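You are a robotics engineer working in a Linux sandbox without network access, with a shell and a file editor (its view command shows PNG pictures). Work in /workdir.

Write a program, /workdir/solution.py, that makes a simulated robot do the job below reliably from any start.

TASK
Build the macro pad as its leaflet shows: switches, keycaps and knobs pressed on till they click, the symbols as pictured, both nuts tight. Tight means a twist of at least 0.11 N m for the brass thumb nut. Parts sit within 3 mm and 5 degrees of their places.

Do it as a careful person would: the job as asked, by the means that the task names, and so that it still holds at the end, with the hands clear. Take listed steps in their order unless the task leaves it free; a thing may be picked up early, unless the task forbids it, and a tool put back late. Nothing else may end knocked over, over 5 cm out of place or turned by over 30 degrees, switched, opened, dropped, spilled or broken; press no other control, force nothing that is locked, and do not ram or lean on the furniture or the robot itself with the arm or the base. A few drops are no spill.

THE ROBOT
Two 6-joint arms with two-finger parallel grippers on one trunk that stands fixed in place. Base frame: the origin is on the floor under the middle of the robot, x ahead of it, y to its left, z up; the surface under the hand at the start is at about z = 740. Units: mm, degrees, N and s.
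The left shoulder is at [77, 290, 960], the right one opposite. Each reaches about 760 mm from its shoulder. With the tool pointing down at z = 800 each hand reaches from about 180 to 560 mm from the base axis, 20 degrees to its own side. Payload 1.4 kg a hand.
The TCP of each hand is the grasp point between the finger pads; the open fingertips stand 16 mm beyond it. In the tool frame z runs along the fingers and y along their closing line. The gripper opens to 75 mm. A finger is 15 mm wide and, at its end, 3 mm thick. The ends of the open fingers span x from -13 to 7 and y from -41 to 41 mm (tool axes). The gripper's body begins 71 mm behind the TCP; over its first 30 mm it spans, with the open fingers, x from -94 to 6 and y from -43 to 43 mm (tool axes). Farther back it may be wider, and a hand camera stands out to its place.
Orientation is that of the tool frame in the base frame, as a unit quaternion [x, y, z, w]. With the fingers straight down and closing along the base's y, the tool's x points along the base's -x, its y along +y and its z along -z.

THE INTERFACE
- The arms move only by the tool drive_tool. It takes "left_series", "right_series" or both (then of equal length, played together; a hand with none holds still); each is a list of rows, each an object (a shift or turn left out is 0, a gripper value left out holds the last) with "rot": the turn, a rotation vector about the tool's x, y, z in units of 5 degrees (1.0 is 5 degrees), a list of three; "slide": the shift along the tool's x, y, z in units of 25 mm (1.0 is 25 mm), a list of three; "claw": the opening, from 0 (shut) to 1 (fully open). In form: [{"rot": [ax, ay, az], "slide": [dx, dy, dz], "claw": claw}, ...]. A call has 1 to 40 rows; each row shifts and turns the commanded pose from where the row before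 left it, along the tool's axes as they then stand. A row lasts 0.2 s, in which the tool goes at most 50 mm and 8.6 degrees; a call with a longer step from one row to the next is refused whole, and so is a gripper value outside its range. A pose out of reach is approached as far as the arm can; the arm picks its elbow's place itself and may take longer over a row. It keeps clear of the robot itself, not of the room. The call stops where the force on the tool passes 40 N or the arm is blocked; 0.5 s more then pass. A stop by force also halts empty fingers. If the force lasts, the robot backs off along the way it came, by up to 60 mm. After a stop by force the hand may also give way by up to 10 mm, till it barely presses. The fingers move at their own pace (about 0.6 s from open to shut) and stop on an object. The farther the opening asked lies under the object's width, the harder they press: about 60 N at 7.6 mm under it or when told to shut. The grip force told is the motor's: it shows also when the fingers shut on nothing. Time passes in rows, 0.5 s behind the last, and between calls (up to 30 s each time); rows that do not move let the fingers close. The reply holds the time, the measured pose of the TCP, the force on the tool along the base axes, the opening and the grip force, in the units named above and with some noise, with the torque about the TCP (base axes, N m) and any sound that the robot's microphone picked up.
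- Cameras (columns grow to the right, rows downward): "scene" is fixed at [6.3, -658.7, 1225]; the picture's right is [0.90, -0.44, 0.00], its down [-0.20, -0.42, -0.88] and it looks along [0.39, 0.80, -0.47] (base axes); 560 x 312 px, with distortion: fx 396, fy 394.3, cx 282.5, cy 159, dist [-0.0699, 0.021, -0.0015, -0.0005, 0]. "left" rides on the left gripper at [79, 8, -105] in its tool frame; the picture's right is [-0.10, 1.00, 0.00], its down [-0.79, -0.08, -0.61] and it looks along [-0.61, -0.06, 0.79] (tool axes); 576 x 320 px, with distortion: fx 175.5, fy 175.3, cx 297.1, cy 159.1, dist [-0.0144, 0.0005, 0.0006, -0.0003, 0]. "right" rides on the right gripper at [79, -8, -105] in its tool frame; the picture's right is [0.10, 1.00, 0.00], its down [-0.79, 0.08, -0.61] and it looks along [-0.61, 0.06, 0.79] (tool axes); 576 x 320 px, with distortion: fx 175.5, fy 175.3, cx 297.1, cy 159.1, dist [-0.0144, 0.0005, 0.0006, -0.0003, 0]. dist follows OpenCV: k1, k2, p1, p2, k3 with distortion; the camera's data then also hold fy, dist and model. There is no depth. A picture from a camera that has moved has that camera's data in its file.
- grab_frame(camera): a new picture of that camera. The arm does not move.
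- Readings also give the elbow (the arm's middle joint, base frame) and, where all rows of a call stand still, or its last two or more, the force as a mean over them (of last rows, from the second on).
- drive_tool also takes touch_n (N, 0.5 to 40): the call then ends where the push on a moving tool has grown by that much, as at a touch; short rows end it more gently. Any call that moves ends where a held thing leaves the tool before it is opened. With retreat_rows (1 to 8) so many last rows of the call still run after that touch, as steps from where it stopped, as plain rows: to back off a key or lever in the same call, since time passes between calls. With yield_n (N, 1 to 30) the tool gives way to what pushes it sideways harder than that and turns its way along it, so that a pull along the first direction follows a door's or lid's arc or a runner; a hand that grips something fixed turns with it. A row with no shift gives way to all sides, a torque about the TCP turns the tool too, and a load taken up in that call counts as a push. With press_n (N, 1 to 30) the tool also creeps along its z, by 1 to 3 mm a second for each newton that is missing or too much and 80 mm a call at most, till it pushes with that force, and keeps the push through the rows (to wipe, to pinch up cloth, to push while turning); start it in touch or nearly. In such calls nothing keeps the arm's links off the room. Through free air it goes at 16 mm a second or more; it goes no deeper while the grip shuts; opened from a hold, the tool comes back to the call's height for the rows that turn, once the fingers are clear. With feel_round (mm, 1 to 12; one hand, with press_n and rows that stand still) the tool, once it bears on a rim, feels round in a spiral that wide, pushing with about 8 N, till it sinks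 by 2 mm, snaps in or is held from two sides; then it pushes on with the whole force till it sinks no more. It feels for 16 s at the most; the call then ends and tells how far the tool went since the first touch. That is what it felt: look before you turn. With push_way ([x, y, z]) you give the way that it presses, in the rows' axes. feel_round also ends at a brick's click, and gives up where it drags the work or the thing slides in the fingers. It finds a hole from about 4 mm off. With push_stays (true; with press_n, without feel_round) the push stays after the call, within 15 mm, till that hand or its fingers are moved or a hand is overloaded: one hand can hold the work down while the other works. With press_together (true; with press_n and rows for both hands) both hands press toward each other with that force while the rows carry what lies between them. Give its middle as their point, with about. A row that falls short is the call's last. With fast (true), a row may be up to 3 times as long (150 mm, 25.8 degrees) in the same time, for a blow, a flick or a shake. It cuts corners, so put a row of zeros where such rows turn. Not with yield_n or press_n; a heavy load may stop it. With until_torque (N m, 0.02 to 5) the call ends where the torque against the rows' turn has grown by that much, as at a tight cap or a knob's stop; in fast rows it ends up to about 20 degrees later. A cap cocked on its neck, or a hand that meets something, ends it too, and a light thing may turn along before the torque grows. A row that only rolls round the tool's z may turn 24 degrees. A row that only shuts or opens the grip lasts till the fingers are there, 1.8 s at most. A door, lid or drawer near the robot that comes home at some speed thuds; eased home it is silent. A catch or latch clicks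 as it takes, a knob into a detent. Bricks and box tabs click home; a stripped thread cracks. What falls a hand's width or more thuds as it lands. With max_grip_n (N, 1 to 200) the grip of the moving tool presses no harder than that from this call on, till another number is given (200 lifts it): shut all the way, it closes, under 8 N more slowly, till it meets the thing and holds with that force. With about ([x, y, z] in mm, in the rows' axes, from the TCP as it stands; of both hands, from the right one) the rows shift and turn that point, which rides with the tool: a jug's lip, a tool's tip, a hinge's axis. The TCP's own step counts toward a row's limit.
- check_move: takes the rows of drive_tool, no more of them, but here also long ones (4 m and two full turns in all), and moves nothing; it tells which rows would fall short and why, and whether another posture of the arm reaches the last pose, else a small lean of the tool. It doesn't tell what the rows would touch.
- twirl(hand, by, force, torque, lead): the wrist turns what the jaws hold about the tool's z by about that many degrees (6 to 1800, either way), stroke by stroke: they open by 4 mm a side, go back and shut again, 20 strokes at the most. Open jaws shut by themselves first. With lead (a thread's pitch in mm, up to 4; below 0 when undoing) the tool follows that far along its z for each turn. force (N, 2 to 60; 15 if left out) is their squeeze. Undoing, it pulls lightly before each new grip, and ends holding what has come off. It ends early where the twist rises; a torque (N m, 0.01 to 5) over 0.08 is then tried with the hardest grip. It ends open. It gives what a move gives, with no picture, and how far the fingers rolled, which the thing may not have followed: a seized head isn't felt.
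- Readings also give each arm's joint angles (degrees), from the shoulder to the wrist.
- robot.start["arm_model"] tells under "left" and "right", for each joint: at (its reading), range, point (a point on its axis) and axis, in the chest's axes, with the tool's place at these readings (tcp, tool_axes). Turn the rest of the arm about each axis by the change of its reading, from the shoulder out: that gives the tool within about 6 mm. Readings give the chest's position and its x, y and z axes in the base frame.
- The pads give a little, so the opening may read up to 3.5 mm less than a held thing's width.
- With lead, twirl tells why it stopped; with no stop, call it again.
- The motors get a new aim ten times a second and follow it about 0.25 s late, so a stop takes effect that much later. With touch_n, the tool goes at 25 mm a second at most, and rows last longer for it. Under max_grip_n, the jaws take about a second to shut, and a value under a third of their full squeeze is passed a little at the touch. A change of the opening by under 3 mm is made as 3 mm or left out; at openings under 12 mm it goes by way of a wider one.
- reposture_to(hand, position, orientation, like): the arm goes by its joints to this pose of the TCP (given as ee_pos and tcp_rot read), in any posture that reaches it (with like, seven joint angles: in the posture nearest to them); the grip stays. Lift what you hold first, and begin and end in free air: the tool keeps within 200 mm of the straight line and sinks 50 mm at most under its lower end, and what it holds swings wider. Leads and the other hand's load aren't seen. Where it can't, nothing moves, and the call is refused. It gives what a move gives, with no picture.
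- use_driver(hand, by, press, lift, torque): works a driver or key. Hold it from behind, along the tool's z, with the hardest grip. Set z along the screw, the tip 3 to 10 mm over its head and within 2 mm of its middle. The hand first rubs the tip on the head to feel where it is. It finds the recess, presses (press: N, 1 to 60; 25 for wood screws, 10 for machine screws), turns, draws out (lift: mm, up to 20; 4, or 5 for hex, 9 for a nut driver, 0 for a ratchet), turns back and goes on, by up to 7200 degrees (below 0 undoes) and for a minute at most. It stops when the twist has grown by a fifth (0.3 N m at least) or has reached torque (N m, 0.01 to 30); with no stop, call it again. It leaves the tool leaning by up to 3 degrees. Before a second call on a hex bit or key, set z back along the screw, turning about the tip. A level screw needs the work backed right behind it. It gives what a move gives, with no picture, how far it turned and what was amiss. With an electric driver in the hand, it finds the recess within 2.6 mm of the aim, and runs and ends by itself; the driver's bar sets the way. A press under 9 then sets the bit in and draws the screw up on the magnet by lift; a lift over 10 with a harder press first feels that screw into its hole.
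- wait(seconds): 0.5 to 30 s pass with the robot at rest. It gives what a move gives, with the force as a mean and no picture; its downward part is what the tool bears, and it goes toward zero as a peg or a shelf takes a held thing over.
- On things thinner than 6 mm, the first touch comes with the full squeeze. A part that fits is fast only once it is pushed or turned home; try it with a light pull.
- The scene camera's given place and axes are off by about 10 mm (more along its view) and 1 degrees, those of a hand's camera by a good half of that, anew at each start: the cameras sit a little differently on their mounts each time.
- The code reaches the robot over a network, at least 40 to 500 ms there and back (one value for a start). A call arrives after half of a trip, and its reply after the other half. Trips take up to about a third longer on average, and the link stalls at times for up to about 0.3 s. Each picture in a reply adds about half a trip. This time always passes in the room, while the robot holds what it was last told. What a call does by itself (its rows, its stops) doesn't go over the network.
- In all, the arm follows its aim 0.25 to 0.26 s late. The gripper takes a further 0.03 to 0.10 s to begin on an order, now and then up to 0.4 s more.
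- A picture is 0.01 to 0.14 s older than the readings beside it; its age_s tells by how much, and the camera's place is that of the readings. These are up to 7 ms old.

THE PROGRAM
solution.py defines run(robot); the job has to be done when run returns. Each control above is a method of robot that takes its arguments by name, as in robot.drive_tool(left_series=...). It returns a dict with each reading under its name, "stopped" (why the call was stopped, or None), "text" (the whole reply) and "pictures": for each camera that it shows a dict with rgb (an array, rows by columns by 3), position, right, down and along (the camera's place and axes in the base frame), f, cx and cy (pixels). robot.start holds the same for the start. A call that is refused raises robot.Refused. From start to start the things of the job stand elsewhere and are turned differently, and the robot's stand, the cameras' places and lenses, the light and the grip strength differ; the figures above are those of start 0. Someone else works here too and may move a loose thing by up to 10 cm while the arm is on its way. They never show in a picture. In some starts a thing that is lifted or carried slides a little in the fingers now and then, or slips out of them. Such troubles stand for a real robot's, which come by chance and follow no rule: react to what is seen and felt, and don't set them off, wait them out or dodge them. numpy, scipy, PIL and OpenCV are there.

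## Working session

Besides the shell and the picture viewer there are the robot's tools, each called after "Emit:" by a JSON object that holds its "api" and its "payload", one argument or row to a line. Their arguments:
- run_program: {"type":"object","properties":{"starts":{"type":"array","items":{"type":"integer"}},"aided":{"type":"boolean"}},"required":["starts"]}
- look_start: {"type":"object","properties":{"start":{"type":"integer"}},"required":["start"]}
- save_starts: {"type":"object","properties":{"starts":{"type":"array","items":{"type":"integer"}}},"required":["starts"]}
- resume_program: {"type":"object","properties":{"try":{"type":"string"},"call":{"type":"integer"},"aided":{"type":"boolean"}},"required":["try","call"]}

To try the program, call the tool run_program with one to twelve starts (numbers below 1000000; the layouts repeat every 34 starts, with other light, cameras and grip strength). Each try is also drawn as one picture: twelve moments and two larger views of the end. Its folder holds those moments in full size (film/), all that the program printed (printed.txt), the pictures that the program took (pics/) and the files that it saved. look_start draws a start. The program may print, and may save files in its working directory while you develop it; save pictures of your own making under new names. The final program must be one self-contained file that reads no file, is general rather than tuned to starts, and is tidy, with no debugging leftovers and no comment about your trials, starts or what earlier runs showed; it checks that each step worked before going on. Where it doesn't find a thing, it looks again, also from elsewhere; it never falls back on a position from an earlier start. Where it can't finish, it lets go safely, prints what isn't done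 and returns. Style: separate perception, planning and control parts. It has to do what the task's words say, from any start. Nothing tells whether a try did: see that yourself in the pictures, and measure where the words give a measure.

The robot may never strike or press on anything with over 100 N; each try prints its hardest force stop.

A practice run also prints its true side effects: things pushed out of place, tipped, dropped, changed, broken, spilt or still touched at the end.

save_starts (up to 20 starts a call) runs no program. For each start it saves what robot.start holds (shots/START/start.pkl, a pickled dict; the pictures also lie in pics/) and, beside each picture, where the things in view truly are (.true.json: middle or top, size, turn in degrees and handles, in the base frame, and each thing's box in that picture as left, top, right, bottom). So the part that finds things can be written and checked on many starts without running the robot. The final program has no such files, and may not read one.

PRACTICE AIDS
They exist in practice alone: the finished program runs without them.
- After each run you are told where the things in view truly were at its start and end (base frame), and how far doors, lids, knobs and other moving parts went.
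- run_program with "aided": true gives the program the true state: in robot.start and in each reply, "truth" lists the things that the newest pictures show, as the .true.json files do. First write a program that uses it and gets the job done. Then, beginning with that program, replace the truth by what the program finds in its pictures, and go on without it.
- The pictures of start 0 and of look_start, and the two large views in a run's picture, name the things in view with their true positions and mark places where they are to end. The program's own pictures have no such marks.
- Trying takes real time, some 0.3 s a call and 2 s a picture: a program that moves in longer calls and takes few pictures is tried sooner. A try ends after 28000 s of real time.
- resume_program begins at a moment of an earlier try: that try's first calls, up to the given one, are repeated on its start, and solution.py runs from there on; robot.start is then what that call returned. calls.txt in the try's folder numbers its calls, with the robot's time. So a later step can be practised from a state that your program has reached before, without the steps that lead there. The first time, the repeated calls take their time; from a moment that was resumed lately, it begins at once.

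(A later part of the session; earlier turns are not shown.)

```bash
cd /workdir; ls; wc -l src/*.py dev/*.py; cat src/a_geometry.py src/b_models.py
```

```text
__pycache__
dev
mont.py
pics
runs
shots
solution.py
src
start0
tr.py
up.py
v
   182 src/a_geometry.py
   135 src/b_models.py
   331 src/c_tracking.py
   198 src/d_parts.py
    92 src/e_estimation.py
   282 src/g_planning.py
   202 src/h_arm.py
   100 src/i_cell.py
   144 src/j_skills.py
    11 dev/clut.py
    21 dev/cm.py
    30 dev/data.py
   112 dev/ex.py
    37 dev/ex2.py
    36 dev/exp0.py
    13 dev/f1.py
    38 dev/f2.py
    13 dev/f3.py
    20 dev/f4.py
    19 dev/id.py
    13 dev/id2.py
    10 dev/id3.py
     5 dev/id4.py
    52 dev/kin0.py
    15 dev/lib.py
    21 dev/m1.py
    28 dev/m2.py
    16 dev/m3.py
   145 dev/old_geometry.py
   113 dev/parts0.py
    12 dev/plan.py
    16 dev/plot.py
    21 dev/r1.py
    21 dev/reach.py
    25 dev/rec.py
    14 dev/s1.py
    16 dev/s2.py
    24 dev/t1.py
    33 dev/t2.py
    25 dev/t3.py
    11 dev/top.py
    51 dev/vis0.py
  2703 total
import cv2
import numpy as np
from scipy.spatial.transform import Rotation

# =============================================================================
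# Geometry
# =============================================================================
UP = np.array([0.0, 0.0, 1.0])
HANDS = ("left", "right")


def unit(v):
    v = np.asarray(v, float)
    return v / np.maximum(np.linalg.norm(v, axis=-1, keepdims=True), 1e-12)


def turn(axis, angle):
    """Rotation matrix about a unit axis, angle in radians."""
    x, y, z = axis
    c, s = np.cos(angle), np.sin(angle)
    k = 1 - c
    return np.array([[c + x * x * k, x * y * k - z * s, x * z * k + y * s],
                     [y * x * k + z * s, c + y * y * k, y * z * k - x * s],
                     [z * x * k - y * s, z * y * k + x * s, c + z * z * k]])


def exp_rot(w):
    return cv2.Rodrigues(np.asarray(w, float))[0]


def log_rot(R):
    w = 0.5 * np.array([R[2, 1] - R[1, 2], R[0, 2] - R[2, 0], R[1, 0] - R[0, 1]])
    s, c = np.linalg.norm(w), 0.5 * (np.trace(R) - 1)
    if c < -0.99:
        return Rotation.from_matrix(R).as_rotvec()
    return w * (np.arctan2(s, c) / s) if s > 1e-12 else w


def rot_x(deg):
    return turn((1, 0, 0), np.radians(deg))


def rot_y(deg):
    return turn((0, 1, 0), np.radians(deg))


def rot_z(deg):
    return turn((0, 0, 1), np.radians(deg))


def pose(R=np.eye(3), p=(0, 0, 0)):
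    T = np.eye(4)
    T[:3, :3], T[:3, 3] = R, p
    return T


def inverse(T):
    return pose(T[:3, :3].T, -T[:3, :3].T @ T[:3, 3])


def apply(T, points):
    return np.asarray(points, float) @ T[:3, :3].T + T[:3, 3]


def shifted(T, d):
    return pose(T[:3, :3], T[:3, 3] + d)


def raised(T, height):
    return shifted(T, height * UP)


def nudged(T, x):
    """T shifted by x[:3] and turned about its own origin by x[3:], both in the outer axes."""
    return pose(exp_rot(x[3:6]) @ T[:3, :3], T[:3, 3] + x[:3])


def difference(A, B):
    """The nudge that takes pose A to pose B."""
    return np.r_[B[:3, 3] - A[:3, 3], log_rot(B[:3, :3] @ A[:3, :3].T)]


def carry(offset):
    """Turns a small nudge of one point of a rigid body into that of the point at this offset."""
    G = np.eye(6)
    G[:3, 3:] = np.cross(np.eye(3), offset).T
    return G


def yaw_of(T):
    return np.degrees(np.arctan2(T[1, 0], T[0, 0]))


def tilt_of(T):
    """Angle between the z axis of T and the vertical, in degrees."""
    return np.degrees(np.arccos(np.clip(T[2, 2], -1, 1)))


def wrap(deg, period=360):
    return (deg + period / 2) % period - period / 2


def tool_down(yaw=0.0, lean=0.0):
    """Tool axes pointing down; a positive lean lowers the camera's side of the hand."""
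    return rot_z(yaw) @ rot_y(-lean) @ np.diag([-1.0, 1.0, -1.0])


class Kinematics:
    """One arm's six joints, from the model that the robot gives at the start."""
    JOINTS = [0, 1, 3, 4, 5, 6]

    def __init__(self, start, hand):
        model = start["arm_model"][hand]
        chest = pose(np.array(start["chest axes"], float).T, start["chest position"])
        self.zero = np.radians(model["at"])[self.JOINTS]
        self.low, self.high = np.radians(model["range"])[self.JOINTS].T
        self.points = apply(chest, np.array(model["point"])[self.JOINTS])
        self.axes = unit(np.array(model["axis"])[self.JOINTS] @ chest[:3, :3].T)
        axes = Rotation.from_matrix(chest[:3, :3] @ np.array(model["tool_axes"]).T).as_matrix()
        self.tool = pose(axes, apply(chest, model["tcp"]))
        wrist = self.points[4] + self.axes[4] * ((self.points[5] - self.points[4]) @ self.axes[4])
        outward = unit(np.cross(self.axes[1], UP))
        self.wrist = apply(inverse(self.tool), wrist)
        self.links = self._flat(np.diff(np.vstack([self.points[:4], wrist]), axis=0), outward)
        self.swing = self._flat(self.axes[4], outward)
        self.offsets = self.zero - self._angles(self.tool[:3, :3], self.tool[:3, 3])[0]

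    def chain(self, q):
        """Tool pose, and the axis and a point of every joint."""
        R, p, axes, points = np.eye(3), np.zeros(3), [], []
        for axis, point, angle in zip(self.axes, self.points, q - self.zero):
            axes.append(R @ axis)
            points.append(R @ point + p)
            R = R @ turn(axis, angle)
            p = points[-1] - R @ point
        return pose(R, p) @ self.tool, np.array(axes), np.array(points)

    def forward(self, q):
        return self.chain(q)[0]

    def jacobian(self, q):
        T, a, points = self.chain(q)
        r = T[:3, 3] - points
        swing = a[:, [1, 2, 0]] * r[:, [2, 0, 1]] - a[:, [2, 0, 1]] * r[:, [1, 2, 0]]
        return T, np.vstack([swing.T, a.T])

    def _flat(self, v, outward):
        """A vector in the arm's upright plane as a complex number."""
        return (v * outward).sum(-1) + 1j * v[..., 2]

    def _angles(self, R, p):
        """The joint angles but for a constant each, in closed form, and the elbow's cosine."""
        wrist = R @ self.wrist + p - self.points[0]
        outward = unit(wrist * (1, 1, 0))
        side = np.cross(UP, outward)
        roll = R @ (self.axes[5] @ self.tool[:3, :3])
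        swing = unit(np.cross(side, roll)) * np.sign(np.cross(self.axes[1], self.axes[5]) @ self.axes[4])
        pitch = self._flat(swing, outward) / self.swing
        span = self._flat(wrist, outward) - self.links[0] - self.links[3] * pitch
        upper, lower = np.abs(self.links[1:3])
        cosine = (np.abs(span) ** 2 - upper ** 2 - lower ** 2) / (2 * upper * lower)
        elbow = np.arccos(np.clip(cosine, -1, 1))
        shoulder = -np.angle(span) - np.angle(upper + lower * np.exp(1j * elbow))

        def between(a, b, axis):
            return np.arctan2((np.cross(a, b) * axis).sum(-1), (a * b).sum(-1))

        return np.stack([np.arctan2(outward[..., 1], outward[..., 0]) * self.axes[0, 2], shoulder, elbow,
                         -np.angle(pitch) - shoulder - elbow, between(side, roll, swing),
                         between(swing, R[..., 0], roll)], -1), cosine

    def solve(self, T):
        """Joint angles for one tool pose or a stack of them; out of reach, the elbow's is overstretched."""
        q, cosine = self._angles(T[..., :3, :3], T[..., :3, 3])
        q[..., 2] -= np.maximum(cosine - 1, 0)
        middle = (self.low + self.high) / 2
        return middle + wrap(q + self.offsets - middle, 2 * np.pi)

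    def margin(self, q):
        """How far (degrees) the joints stay from their limits and the elbow from being stretched."""
        limits = np.minimum(q - self.low, self.high - q).min(-1)
        return np.degrees(np.minimum(limits, q[..., 2] - self.offsets[2] - 0.2))


# =============================================================================
# What the things look like (mm). The world frame lies in the middle of the
# board's top: x toward the leaflet, y along the board to the left, z up.
# =============================================================================
TABLE_Z = -12.0
BOARD = np.array([120.0, 300.0])          # half sizes
MAT = np.array([114.0, 294.0])
PADS = [(75, 275), (75, 225), (75, 175), (10, 250), (10, 200)]
PAD_HALF, PAD_HEIGHT = 7.0, 3.5
RAILS_Y = (-85.0, 85.0)

# The case's frame lies in the middle of its top, the wooden frame's in the middle of its underside.
PLATE = np.array([28.0, 133.0])
CASE_HEIGHT, FRAME_HEIGHT, RAIL_HEIGHT = 19.0, 6.0, 10.0
SOCKETS_Y = 44.0 + 19.05 * np.array([2, 1, 0, -1, -2])
SOCKET_HALF = 7.2
SHAFTS_Y, SHAFT_HEIGHT = (-35.0, -75.0), 18.0
STUDS_Y, STUD_HEIGHT = (118.0, -118.0), 18.0
WINDOW_Y, WINDOW = 44.0, np.array([10.0, 48.1])

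# A finger in the tool frame: its flat front, then (z, x of its back edge, thickness) from the tip upward.
FINGER_FRONT, FINGER_TIP, WIDEST = 7.0, 16.0, 75.0
FINGER = np.array([(16, -4, 2.85), (-12, -25, 7.7), (-47.6, -45, 21.9), (-62, -52, 25)])
PALM = np.array([(-94, -47, -135), (8, 47, -62)], float)
CAMERA = np.array([(62, -26, -128), (98, 26, -92)], float)
WRIST = np.array([(-35, -35, -230), (35, 35, -135)], float)
PLINTH = (160.0, 860.0)                   # the front and the top of what the arms stand on, in the base frame


def ground(points):
    """The height of the table, the board or one of its pads under these points."""
    xy = np.asarray(points, float)[..., :2]
    on_pad = (np.abs(xy[..., None, :] - PADS).max(-1) < PAD_HALF).any(-1)
    return np.where((np.abs(xy) < BOARD).all(-1), on_pad * PAD_HEIGHT, TABLE_Z)


def material(colour, brightness, tint, gloss=0.0):
    """Mean and inverse covariance of a face's colour, as a multiple of the mat's."""
    colour = np.array(colour, float)
    return colour, np.linalg.inv(brightness ** 2 * np.outer(colour, colour) + gloss ** 2 + tint ** 2 * np.eye(3))


MATERIALS = {
    "ground": material((1, 1, 1), 3, 3),
    "black": material((0.35, 0.33, 0.33), 0.4, 0.05),
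    "hole": material((0.25, 0.2, 0.15), 0.5, 0.12),
    "milky": material((1.5, 1.35, 1.25), 0.35, 0.08),
    "stem": material((1.1, 0.35, 0.3), 0.35, 0.1, 0.1),
    "brass": material((1.1, 0.65, 0.2), 0.6, 0.1, 0.1),
    "steel": material((1.2, 1.1, 1.0), 0.6, 0.15),
    "ink": material((0.4, 0.35, 0.25), 0.5, 0.15),
    "paint": material((1.8, 1.7, 1.6), 0.3, 0.15),
    "white": material((1.6, 1.45, 1.35), 0.35, 0.08),
    "green": material((0.45, 0.95, 0.5), 0.35, 0.08, 0.1),
    "red": material((1.4, 0.35, 0.3), 0.35, 0.08, 0.1),
    "blue": material((0.35, 0.6, 1.1), 0.35, 0.08, 0.1),
    "yellow": material((1.7, 1.2, 0.25), 0.35, 0.1, 0.1),
}


def square(half, z):
    return np.array([(half, -half, z), (half, half, z), (-half, half, z), (-half, -half, z)], float)


def circle(radius, z, count=16):
    angles = np.linspace(0, 2 * np.pi, count, endpoint=False)
    radius *= 1 + 3.3 / count ** 2
    return np.c_[radius * np.cos(angles), radius * np.sin(angles), np.full(count, z)]


def block(low, high, stuff):
    """The faces of a convex block between two rings, as (corners, material)."""
    walls = [(np.array([low[i - 1], low[i], high[i], high[i - 1]]), stuff) for i in range(len(low))]
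    return walls + [(low[::-1], stuff), (high, stuff)]


def bar(left, right, half_left, half_right):
    """A piece of a symbol that is symmetric about the x axis."""
    return [(left, -half_left), (right, -half_right), (right, half_right), (left, half_left)]


class Kind:
    """A kind of small part: blocks stacked along z, the origin in the middle. `period` is the turn about z
    that leaves it as it was (0: any) and `tilts` are the ways in which it may lie."""

    def __init__(self, name, family, count, height, width, period, tilts, faces):
        self.name, self.family, self.count, self.period, self.tilts = name, family, count, period, tilts
        self.height, self.width = height, width
        self.rests = [tilt for tilt in tilts if tilt % 180 == 0 or tilt > 60]
        faces = [(points - height / 2 * UP, stuff) for points, stuff in faces]
        self.points = np.vstack([points for points, _ in faces])
        ends = np.cumsum([len(points) for points, _ in faces])
        self.spans = [slice(a, b) for a, b in zip(np.r_[0, ends], ends)]
        self.middles = np.array([points.mean(0) for points, _ in faces])
        self.normals = unit([np.cross(np.roll(points, 1, 0), points).sum(0) for points, _ in faces])
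        stuffs = ["ground"] + [stuff for _, stuff in faces]
        self.labels = [stuffs.index(stuff) if stuff in ("ink", "paint") else i for i, stuff in enumerate(stuffs)][1:]
        self.colours, self.firmness = (np.array([MATERIALS[stuff][i] for stuff in stuffs]) for i in (0, 1))

    def depth(self, R):
        """How far the lowest point lies under the middle."""
        return -(self.points @ R[2]).min()

    def attitudes(self):
        for tilt in self.tilts:
            upright = tilt % 180 == 0
            period = min(self.period, 90 if tilt else 360) if upright else 360
            for yaw in np.arange(0, period or 1, 15 if upright else 20):
                yield rot_z(yaw) @ rot_x(tilt)


def keycap(colour, stuff, *symbol):
    faces = block(square(9, 0), square(7.1, 12), colour) + [(square(2.4, -0.1)[::-1], "hole")]
    faces += [(np.c_[piece, np.full(len(piece), 12.1)], stuff) for piece in symbol]
    return Kind(f"{colour} keycap", "keycap", 1, 12.0, 18.0, 360, (0, 180, 100, 48), faces)


SWITCH = Kind("switch", "switch", 5, 16.0, 15.4, 90, (0, 80, 105, 35),
              block(square(6.6, 0), square(7.3, 7), "black") + block(square(7.3, 7), square(5.65, 12.3), "milky")
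              + [(square(3.4, 12.4), "stem")] + block(square(1.7, 12.4), square(1.7, 15.6), "stem"))
NUT = Kind("nut", "nut", 2, 14.0, 17.0, 0, (0, 180, 90, 45),
           block(circle(6, 0, 12), circle(6, 4, 12), "brass") + block(circle(8.45, 4), circle(8.45, 14), "brass")
           + [(circle(2.4, 14.1, 8), "hole"), (circle(2.4, -0.1, 8)[::-1], "hole")])
KNOB = Kind("knob", "knob", 2, 17.0, 21.5, 0, (0, 180, 88, 45),
            block(circle(10.9, 0), circle(10.3, 17), "steel") + [(circle(3.2, -0.1, 8)[::-1], "hole")])
# From left to right on the finished pad; each symbol stands upright when its x points to the right.
KEYCAPS = [keycap("white", "ink", bar(-3.4, -2.1, 3.2, 3.2), bar(-1.9, 3.3, 0, 3.2)),
           keycap("green", "paint", bar(-2.5, 4.3, 3.9, 0)),
           keycap("red", "paint", bar(-4.8, -2.6, 1.4, 1.4), bar(-2.6, 0.1, 1.4, 3.7), bar(1.1, 4.9, 0.75, 0.75)),
           keycap("blue", "paint", bar(-4.6, 1.5, 2.5, 2.5), bar(1.2, 4.7, 0, 2.5)),
           keycap("yellow", "ink", [(-2.6, -3.6), (2.6, -3.6), (2.6, 0.2), (-2.6, 0.2)],
                  [(-4.1, 0.1), (4.1, 0.1), (0, 4.2)])]
KINDS = [SWITCH, NUT, KNOB] + KEYCAPS
```

```bash
cd /workdir; cat src/h_arm.py src/i_cell.py src/j_skills.py
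```

```text
# =============================================================================
# Control: one arm
# =============================================================================
class Trouble(Exception):
    """A step did not go as planned."""


class Arm:
    """Drives one arm in its joint space, against the joints' friction and softness."""
    STIFFNESS = np.array([80, 80, 80, 10, 10, 10.0])      # N m / rad
    STICKY = np.radians([0.5, 0.25, 0.3, 1.0, 1.0, 1.0])  # how readily each joint is used for a correction
    MOST_LEAD = np.radians([[-1], [1]]) * [1.0, 1.5, 1.5, 2.0, 2.0, 4.0]
    KICK = np.radians([0.2, 0.3, 0.4, 0.4, 0.4, 0.4])
    SAFE_Z = 75.0

    def __init__(self, robot, hand, leaflet):
        self.robot, self.hand, self.leaflet = robot, hand, leaflet
        self.held = self.hold = None
        self.heard = []
        self.side = 1 if hand == "left" else -1
        self.kinematics = Kinematics(robot.start, hand)
        self.model = HandModel(self.kinematics, Picture(robot.start["pictures"][hand]))
        self.q = self.aim = self.kinematics.zero
        self.command = self.kinematics.tool
        self.band = np.radians([[-0.27, -0.95, -0.9, -0.2, -0.38, -0.33], [0.27, 0.95, 0.3, 0.55, 0.38, 0.33]])
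        self.read(robot.start)

    @property
    def lead(self):
        return self.aim - self.q

    @property
    def tool(self):
        return self.model.tool(self.q, self.lead)

    def set_joints(self, q):
        self.model.moved(q - self.q)
        self.q = q

    def read(self, reply):
        def value(name):
            return reply[f"{self.hand}_{name}"]

        q = np.radians(value("joint angles"))[Kinematics.JOINTS]
        T, J = self.kinematics.jacobian(q)
        error = difference(T, pose(Rotation.from_quat(value("tcp_rot")).as_matrix(), value("ee_pos")))
        weight = np.r_[np.full(3, 15.0), np.full(3, 1000.0)]
        J = J * weight[:, None]
        self.set_joints(q + np.linalg.solve(J.T @ J + 1500 ** 2 * np.eye(6), J.T @ (weight * error)))
        self.opening, self.grip, self.force = value("opening"), value("grip_force"), np.array(value("contact_force"))
        self.heard += [line for line in reply["text"].splitlines() if line.startswith("heard")]
        self.reply = reply

    def margin(self, T):
        return self.kinematics.margin(self.model.joints(T))

    def resync(self):
        self.aim, self.command = self.q, self.kinematics.forward(self.q)

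    def play(self, aims, opening=None, **options):
        """Commands these joint angles, a row each. Returns why the arm stopped early, if it did."""
        path, command, last = [], self.command, self.aim
        for aim in aims:
            size = difference(command, self.kinematics.forward(aim))
            count = int(max(np.linalg.norm(size[:3]) / 42, np.degrees(np.linalg.norm(size[3:])) / 7.5)) + 1
            for i in range(1, count + 1):
                q = last + (aim - last) * i / count
                T = self.kinematics.forward(q)
                step = inverse(command) @ T
                row = {"rot": (np.degrees(log_rot(step[:3, :3])) / 5).tolist(), "slide": (step[:3, 3] / 25).tolist()}
                if opening is not None:
                    row["claw"] = float(np.clip(opening / WIDEST, 0, 1))
                path.append((row, q, T))
                command = T
            last = aim
        for i in range(0, len(path), 40):
            part = path[i:i + 40]
            reply = self.robot.drive_tool(**{f"{self.hand}_series": [row for row, _, _ in part]}, **options)
            self.read(reply)
            _, self.aim, self.command = part[-1]
            if reply["stopped"] or "out of reach" in reply["text"]:
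                self.resync()
                return reply["stopped"] or "out of reach"
        return None

    def fingers(self, opening, rows=1, **options):
        return self.play([self.aim] * rows, opening, **options)

    def follow(self, joints, opening=None, **options):
        """Goes through these joint angles, aiming ahead of each by as much as friction holds back."""
        lead, last, aims, run = self.lead, self.q, [], np.zeros(6)
        for q in joints:
            step = q - last
            run = np.where(run * step > 0, run, 0) + step
            lead = np.clip(lead + np.where(np.abs(run) > 0.003, 4 * step, 0), *self.band)
            aims.append(q + lead)
            last = q
        stopped = self.play(aims, opening, **options)
        if not stopped:
            for j in np.flatnonzero(np.abs(run) > 0.04):
                way = int(run[j] > 0)
                self.band[way, j] += 0.15 * np.clip(self.lead[j] - self.band[way, j], -0.01, 0.01)
        return stopped

    def crowding(self, tools):
        """A cost that grows as the hand nears the robot's own plinth."""
        return np.where((room := self.plinth_room(tools)) > 6, (np.maximum(25 - room, 0) / 8) ** 2, np.inf)

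    def plinth_room(self, tools):
        points = outer_points(inverse(self.model.stand) @ tools)
        u, v = points[..., 0] - PLINTH[0], points[..., 2] - PLINTH[1]
        return (np.hypot(np.maximum(u, 0), np.maximum(v, 0)) + np.minimum(np.maximum(u, v), 0)).min(-1)

    def within_reach(self, T):
        """The pose, drawn toward the shoulder as far as it takes to reach it."""
        inward = unit((apply(self.model.stand, self.kinematics.points[0]) - T[:3, 3]) * (1, 1, 0))
        poses = np.array([shifted(T, inward * d) for d in range(0, 80, 3)])
        return poses[np.argmax(np.minimum(self.margin(poses), 3))]

    def eased(self, T, floor):
        """A pose on the way, moved clear of the things on the table, the leaflet and the plinth."""
        T = raised(T, max(0, floor - T[2, 3]))
        T = shifted(T, self.leaflet.normal * max(0, 22 - self.leaflet.room(T)))
        return self.within_reach(shifted(T, np.array([0.7, 0, 0.7]) * max(0, 22 - self.plinth_room(T))))

    @staticmethod
    def line(start, end, step):
        """Poses along the straight line between two."""
        way = difference(start, end)
        count = int(max(np.linalg.norm(way[:3]), np.degrees(np.linalg.norm(way[3:])) * 4) / step) + 1
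        return np.array([nudged(start, way * (i + 1) / count) for i in range(count)])

    def slide(self, T, step=10.0, **options):
        """A straight move."""
        joints = self.model.joints(self.line(self.tool, T, step))
        if self.kinematics.margin(joints).min() < -5:
            raise Trouble("a pose is out of reach")
        return self.follow(joints, **options)

    def travel(self, T, opening=None, height=SAFE_Z):
        """Goes up, across at a safe height and down to the pose."""
        now = self.tool
        tops = [raised(P, max(0, height - P[2, 3])) for P in (now, T)]
        up, down = ([self.within_reach(P) for P in self.line(*ends, 12)] for ends in ((now, tops[0]), (T, tops[1])))
        start, end = self.model.joints(np.array([up[-1], down[-1]]))
        count = int(np.degrees(np.abs(end - start) * (2, 2, 1.5, 1, 1, 1)).max() / 7) + 1
        across = []
        for i in range(1, count):
            q = start + (end - start) * i / count
            eased = self.model.joints(self.eased(self.model.tool(q), height))
            across.append(eased if self.kinematics.margin(eased) > 0 and np.abs(eased - q).max() < 1 else q)
        joints = [*self.model.joints(np.array(up)), *across, end, *self.model.joints(np.array(down[::-1] + [T]))]
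        stopped = self.follow(joints, opening)
        if stopped:
            raise Trouble(f"the {self.hand} arm was stopped: {stopped}")

    def correct(self, error, point):
        """One small step that takes out this error of a point of the hand, by the nimbler joints."""
        weight = np.r_[np.full(3, 1 / 0.4), np.full(3, 1 / np.radians(1.0))]
        J = self.model.jacobian(self.q, self.lead, point) * weight[:, None]
        scale = self.STICKY * max(1.0, np.linalg.norm(error[:3]) / 3, np.degrees(np.linalg.norm(error[3:])))
        step = np.linalg.solve(J.T @ J + np.diag(scale ** -2), J.T @ (weight * error))
        edge_lead = np.where(step > 0, self.band[1], self.band[0])
        wanted = np.clip(np.abs(step) / np.radians(0.15), 0, 1)
        slack = np.maximum((0.5 * edge_lead - self.lead) * np.sign(step), 0) * np.sign(step)
        lead = self.lead + 0.8 * step + wanted ** 2 * slack
        return self.play([self.q + np.clip(lead, *(self.band + self.MOST_LEAD))])

    def settle(self, T, across=0.7, along=1.0, point=(0, 0, 10), tries=12):
        """Corrects till a point of the hand is within these distances, level and in height, of its goal."""
        for attempt in range(tries + 1):
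            error = self.error(T, point)
            if (np.linalg.norm(error[:2]) < across and abs(error[2]) < along
                    and np.linalg.norm(error[3:]) < np.radians(1.5)):
                return True
            if attempt < tries:
                error[2] = np.sign(error[2]) * max(abs(error[2]) - along / 3, 0)
                if self.correct(error, apply(self.tool, point)):
                    break
        return False

    def error(self, T, point=(0, 0, 10)):
        offset = pose(p=point)
        return difference(self.tool @ offset, T @ offset)

    def peck(self, T, trim, lift, depth):
        """Lifts the hand and lowers it through the pose T. Every joint makes its last move the same way each
        time, so the hand lands where it did before, but for the change of `trim`."""
        above, through, below = self.model.joints(np.array([raised(T, h) for h in (lift, 1.5, -depth)]))
        way = np.where(np.abs(below - above) > 0.002, np.sign(below - above), (1, 1, 1, 1, -1, 1))
        ahead, back = (np.where(way * side > 0, self.band[1], self.band[0]) for side in (1, -1))
        extra = np.linalg.solve(self.model.jacobian(self.q, 0, T[:3, 3]), trim)
        out = above - way * np.maximum(self.KICK - np.abs(through - above), 0) + back + extra
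        down = [through + (below - through) * share + ahead + extra for share in np.linspace(0, 1, 4)]
        return self.play([self.q + back + extra, out, out, down[0], *down])

    def load(self, force, point, torque=(0, 0, 0)):
        """The change of aim with which the hand pushes with this force (N) and torque (N m) at a point."""
        J = self.model.jacobian(self.q, self.lead, point)
        return J.T @ np.r_[np.asarray(force) / 1000, torque] / self.STIFFNESS


# =============================================================================
# Control: both arms and what is known of the room
# =============================================================================
def planar(shift, turn_deg):
    return spread((shift, shift, 0.01), (0.002, 0.002, turn_deg))


class Cell:
    """Takes pictures and keeps the poses of the hands, the case and the frame up to date."""

    def __init__(self, robot):
        self.robot = robot
        self.leaflet = Leaflet()
        self.arms = [Arm(robot, hand, self.leaflet) for hand in HANDS]
        self.parts = []
        self.framed = False
        self.board = Body(board_edges())
        self.case = Body(case_edges(), pose(p=(55, 0, CASE_HEIGHT)), planar(1, 0.4),
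                         [box(np.eye(4), (*-PLATE, -CASE_HEIGHT), (*PLATE, 0))])
        self.frame = Body(frame_edges(), pose(p=(-60, 0, RAIL_HEIGHT)), planar(1, 0.4), frame_boxes())

    def other(self, arm):
        return self.arms[1 - self.arms.index(arm)]

    def solids(self, but=None):
        """All that a hand could run into, the board first."""
        fixed = [box(np.eye(4), (*-BOARD, TABLE_Z), (*BOARD, 0))]
        fixed += [box(pose(p=(*pad, 0)), (-PAD_HALF, -PAD_HALF, 0), (PAD_HALF, PAD_HALF, PAD_HEIGHT)) for pad in PADS]
        fixed += [box(pose(p=(-60, y, 0)), (-28, -7, 0), (28, 7, RAIL_HEIGHT)) for y in RAILS_Y]
        fixed += [box(self.case.pose, (-4, y - 4, 0), (4, y + 4, STUD_HEIGHT)) for y in STUDS_Y + SHAFTS_Y]
        fixed += self.case.solids()[:1] + [box(self.frame.pose, (*-PLATE, -RAIL_HEIGHT), (*PLATE, FRAME_HEIGHT))]
        return ([(T, half, 0) for T, half in fixed] + [self.leaflet.solid]
                + [part.solid() for part in self.parts if part is not but])

    def snap(self, arm):
        return Picture(self.robot.grab_frame(camera=arm.hand)["pictures"][arm.hand])

    def mask(self, arm, picture):
        picture.pose = arm.model.mount
        for hull in hand_hulls(arm.opening):
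            picture.hide(hull)
        picture.covered = picture.hidden.copy()
        if isinstance(arm.held, Part):
            picture.hide(apply(arm.hold, 1.1 * arm.held.kind.points))

    def locate(self, arm, picture, widen):
        """Fits the camera's pose, and those of the case and the frame, to a picture."""
        predicted, covariance, H = arm.model.predict(arm.q, arm.lead)
        covariance = 2 * covariance + spread(0.5 + widen, 0.15 + widen / 4)
        sigma = np.sqrt(np.diag(covariance))
        reach = np.clip(2.5 * picture.K[0, 0] * (sigma[:3].max() / max(predicted[2, 3], 100) + sigma[3:].max()), 4, 36)
        bodies = [self.board, self.case] + [self.frame] * (not self.framed and arm.held is not self.frame)
        before = [body.pose for body in bodies]
        picture.pose = predicted
        screens = [part.solid()[:2] for part in self.parts if part is not arm.held]
        if arm.held is self.frame:
            screens.append(box(arm.tool @ arm.hold, (*-PLATE - 1.5, 0), (*PLATE + 1.5, FRAME_HEIGHT)))
        fit = EdgeFit(picture, covariance, bodies, screens).run(reach)
        picture.share = fit.share_found()
        if picture.share < 0.45:
            picture.pose = predicted
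            for body, T in zip(bodies, before):
                body.pose = T
            return False
        picture.step = difference(predicted, picture.pose)
        picture.covariance = fit.block(picture)
        arm.model.learn(H, picture.step, covariance, picture.covariance)
        for body in fit.free[1:]:
            body.covariance = fit.block(body) + planar(0.05, 0.02)
        self.follow_case()
        return True

    def follow_case(self):
        """What is on the case goes with it."""
        if self.framed:
            self.frame.pose = self.case.pose
        for part in self.parts:
            if part.seat:
                part.pose = part.seat.at(part.seat.home)

    def update_case(self):
        """The edges that the case shows, with what has been put on it."""
        filled = [part.seat.y for part in self.parts if part.seat]
        self.case.edges = case_edges([i for i, y in enumerate(SOCKETS_Y) if y not in filled], not self.framed)
        if self.framed:
            self.case.edges = np.vstack([self.case.edges, frame_edges(False)])
            self.case.boxes = self.case.boxes[:1] + frame_boxes()
        self.follow_case()

    def doubt_case(self, shift=1.0):
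        self.case.covariance = self.case.covariance + planar(shift, shift / 2)

    def look(self, arm):
        picture = self.snap(arm)
        self.mask(arm, picture)
        picture.located = self.locate(arm, picture, 0) or self.locate(arm, picture, 5)
        picture.hidden = picture.covered
        return picture


# =============================================================================
# Control: taking, putting down and fitting
# =============================================================================
class Missing(Trouble):
    """A part is not where it was, or has left the fingers."""


def log(*words):
    pass


class Handling:
    """The moves of one hand with one thing."""
    GRIP_N = 30.0

    def __init__(self, cell, arm):
        self.cell, self.arm = cell, arm

    def look(self):
        if self.arm.held and self.arm.opening < 9:
            self.arm.held = None
            raise Missing("the part has left the fingers")
        return self.cell.look(self.arm)

    def align(self, goal, across, along, point=(0, 0, 10), rounds=3, see=None):
        """Corrects and looks in turn, till the hand is seen at the pose that `goal()` gives."""
        for _ in range(rounds):
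            self.arm.settle(goal(), across, along, point, 8)
            picture = self.look()
            if see:
                see(picture)
            if self.arm.settle(goal(), 1.25 * across, 1.25 * along, point, 0):
                break
        return picture

    def take(self, part, grip):
        arm, kind = self.arm, part.kind
        level = inverse(part.pose) @ grip.tool

        def see(picture, slack=1.5):
            moves, limits = freedoms(kind, part.pose, False, (slack, slack, 0.02), 3.0)
            if tilt_of(part.pose) % 180 > 10:
                moves, limits = np.vstack([moves[:3], np.r_[0, 0, 0, np.radians(2.5) * UP]]), np.r_[limits[:3], 1.0]
            gain, part.pose = fit_part([Patch(picture, part.pose[:3, 3])], kind, part.pose, moves, limits)
            return gain

        arm.travel(raised(grip.tool, HOVER), grip.opening)
        picture = self.look()
        gain = see(picture, 3.0)
        log("hover", gain, part.pose[:3, 3])
        if gain < 40:
            raise Missing(f"the {kind.name} is not where it was")
        arm.settle(raised(part.pose @ level, HOVER), 2.0, 4.0, tries=4)
        for height, across, along in ((10, 0.9, 2.0), (0, 0.8, 0.6)):
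            arm.slide(raised(part.pose @ level, height + 1), 4)
            self.align(lambda: raised(part.pose @ level, height), across, along, rounds=2, see=see)
        hold = inverse(arm.tool) @ part.pose
        arm.fingers(0, 2, max_grip_n=self.GRIP_N)
        hold[1, 3] = 0
        if grip.square:
            hold[:3, :3] = squared(kind, hold[:3, :3])
        arm.held, arm.hold = part, hold
        log("closed", arm.opening, hold[:3, 3], "wanted", grip.hold[:3, 3])
        arm.slide(arm.within_reach(raised(arm.tool, HOVER)), 6)
        log("lifted", arm.opening, self.see_held(self.look()), arm.hold[:3, 3])

    def see_held(self, picture, slack=(1.0, 0.3, 0.1), slack_deg=1.0):
        """Refines the hold on a part from a picture."""
        arm = self.arm
        tool = picture.pose @ inverse(arm.model.mount)
        T, across = tool @ arm.hold, tool[:3, 1]
        moves = np.array([np.r_[0.4 * np.cross(across, UP), 0, 0, 0], np.r_[0.4 * across, 0, 0, 0],
                          np.r_[0.4 * UP, 0, 0, 0], np.r_[0, 0, 0, np.radians(2.5) * across]])
        gain, T = fit_part([Patch(picture, T[:3, 3])], arm.held.kind, T, moves, np.r_[np.divide(slack, 0.4), slack_deg / 2.5])
        arm.hold = inverse(tool) @ T
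        return gain

    def let_go(self, opening, lift=HOVER):
        arm = self.arm
        arm.fingers(opening, 3)
        arm.held = None
        arm.slide(arm.within_reach(raised(arm.tool, lift)), 5)

    def put_down(self, part, tool, opening):
        arm, kind = self.arm, part.kind
        spot = (tool @ arm.hold)[:3, 3]

        def goal(height):
            T = resting(kind, tool[:3, :3] @ arm.hold[:3, :3], spot) @ inverse(arm.hold)
            return raised(T, height + max(0, 0.7 - apply(T, hand_points(0)[0])[:, 2].min()))

        arm.travel(goal(HOVER))
        self.see_held(self.look())
        arm.slide(goal(5), 5)
        self.align(lambda: goal(4), 2.5, 1.5, rounds=1)
        arm.slide(goal(0.5), 1.5)
        arm.settle(goal(0), 4.0, 0.6, tries=5)
        part.pose = arm.tool @ arm.hold
        self.let_go(opening + 4)

    def push(self, force, point, rows=4, base=None):
        """Leans on a point from above with this force."""
        arm = self.arm
        base = arm.aim if base is None else base
        aim = base + arm.load(-force * UP, point)
        return arm.play([arm.aim + (aim - arm.aim) * min(1, (i + 1) / (rows - 1)) for i in range(rows)])

    def enter(self, seat, yaw, lean):
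        """Brings the held part into the mouth of its seat, by touching down and trying again a little aside."""
        arm, cell, kind = self.arm, self.cell, seat.kind

        def point():
            return apply(arm.hold, (0, 0, -kind.height / 2))

        def goal(height, aside=(0, 0)):
            R = cell.case.pose[:3, :3] @ tool_down(yaw, lean)
            R = exp_rot(np.cross(R @ arm.hold[:3, 2], UP)) @ R
            return pose(R, seat.at(seat.mouth + height)[:3, 3] + (*aside, 0) - R @ arm.hold[:3, 3])

        def offset():
            return -arm.error(goal(0), point())[:3]

        arm.travel(arm.within_reach(goal(16)))
        self.see_held(self.look())
        arm.slide(goal(7), 4)
        self.align(lambda: goal(6), 1.0, 2.0, point(), 1, self.see_held)
        for aside in SEARCH:
            arm.slide(goal(2.2, aside), 2)
            self.align(lambda: goal(1.6, aside), 0.35, 0.7, point(), 2)
            before = offset()
            arm.slide(goal(-1.5, aside), 0.8)
            mid = offset()
            self.push(1.5, apply(arm.tool, point()), 3)
            cell.doubt_case(0.5)
            picture = self.look()
            log("tap", aside, before, mid, offset(), arm.force[2], cell.case.pose[:2, 3], tag=picture)
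            if offset()[2] < -0.6 * seat.slip:
                return
        raise Trouble(f"the {kind.name} does not go in")


SEARCH = [(0, 0)] * 2 + [(r * np.cos(a), r * np.sin(a)) for r, n in ((0.6, 4), (1.2, 7)) for a in np.arange(n) * 2.4]
```

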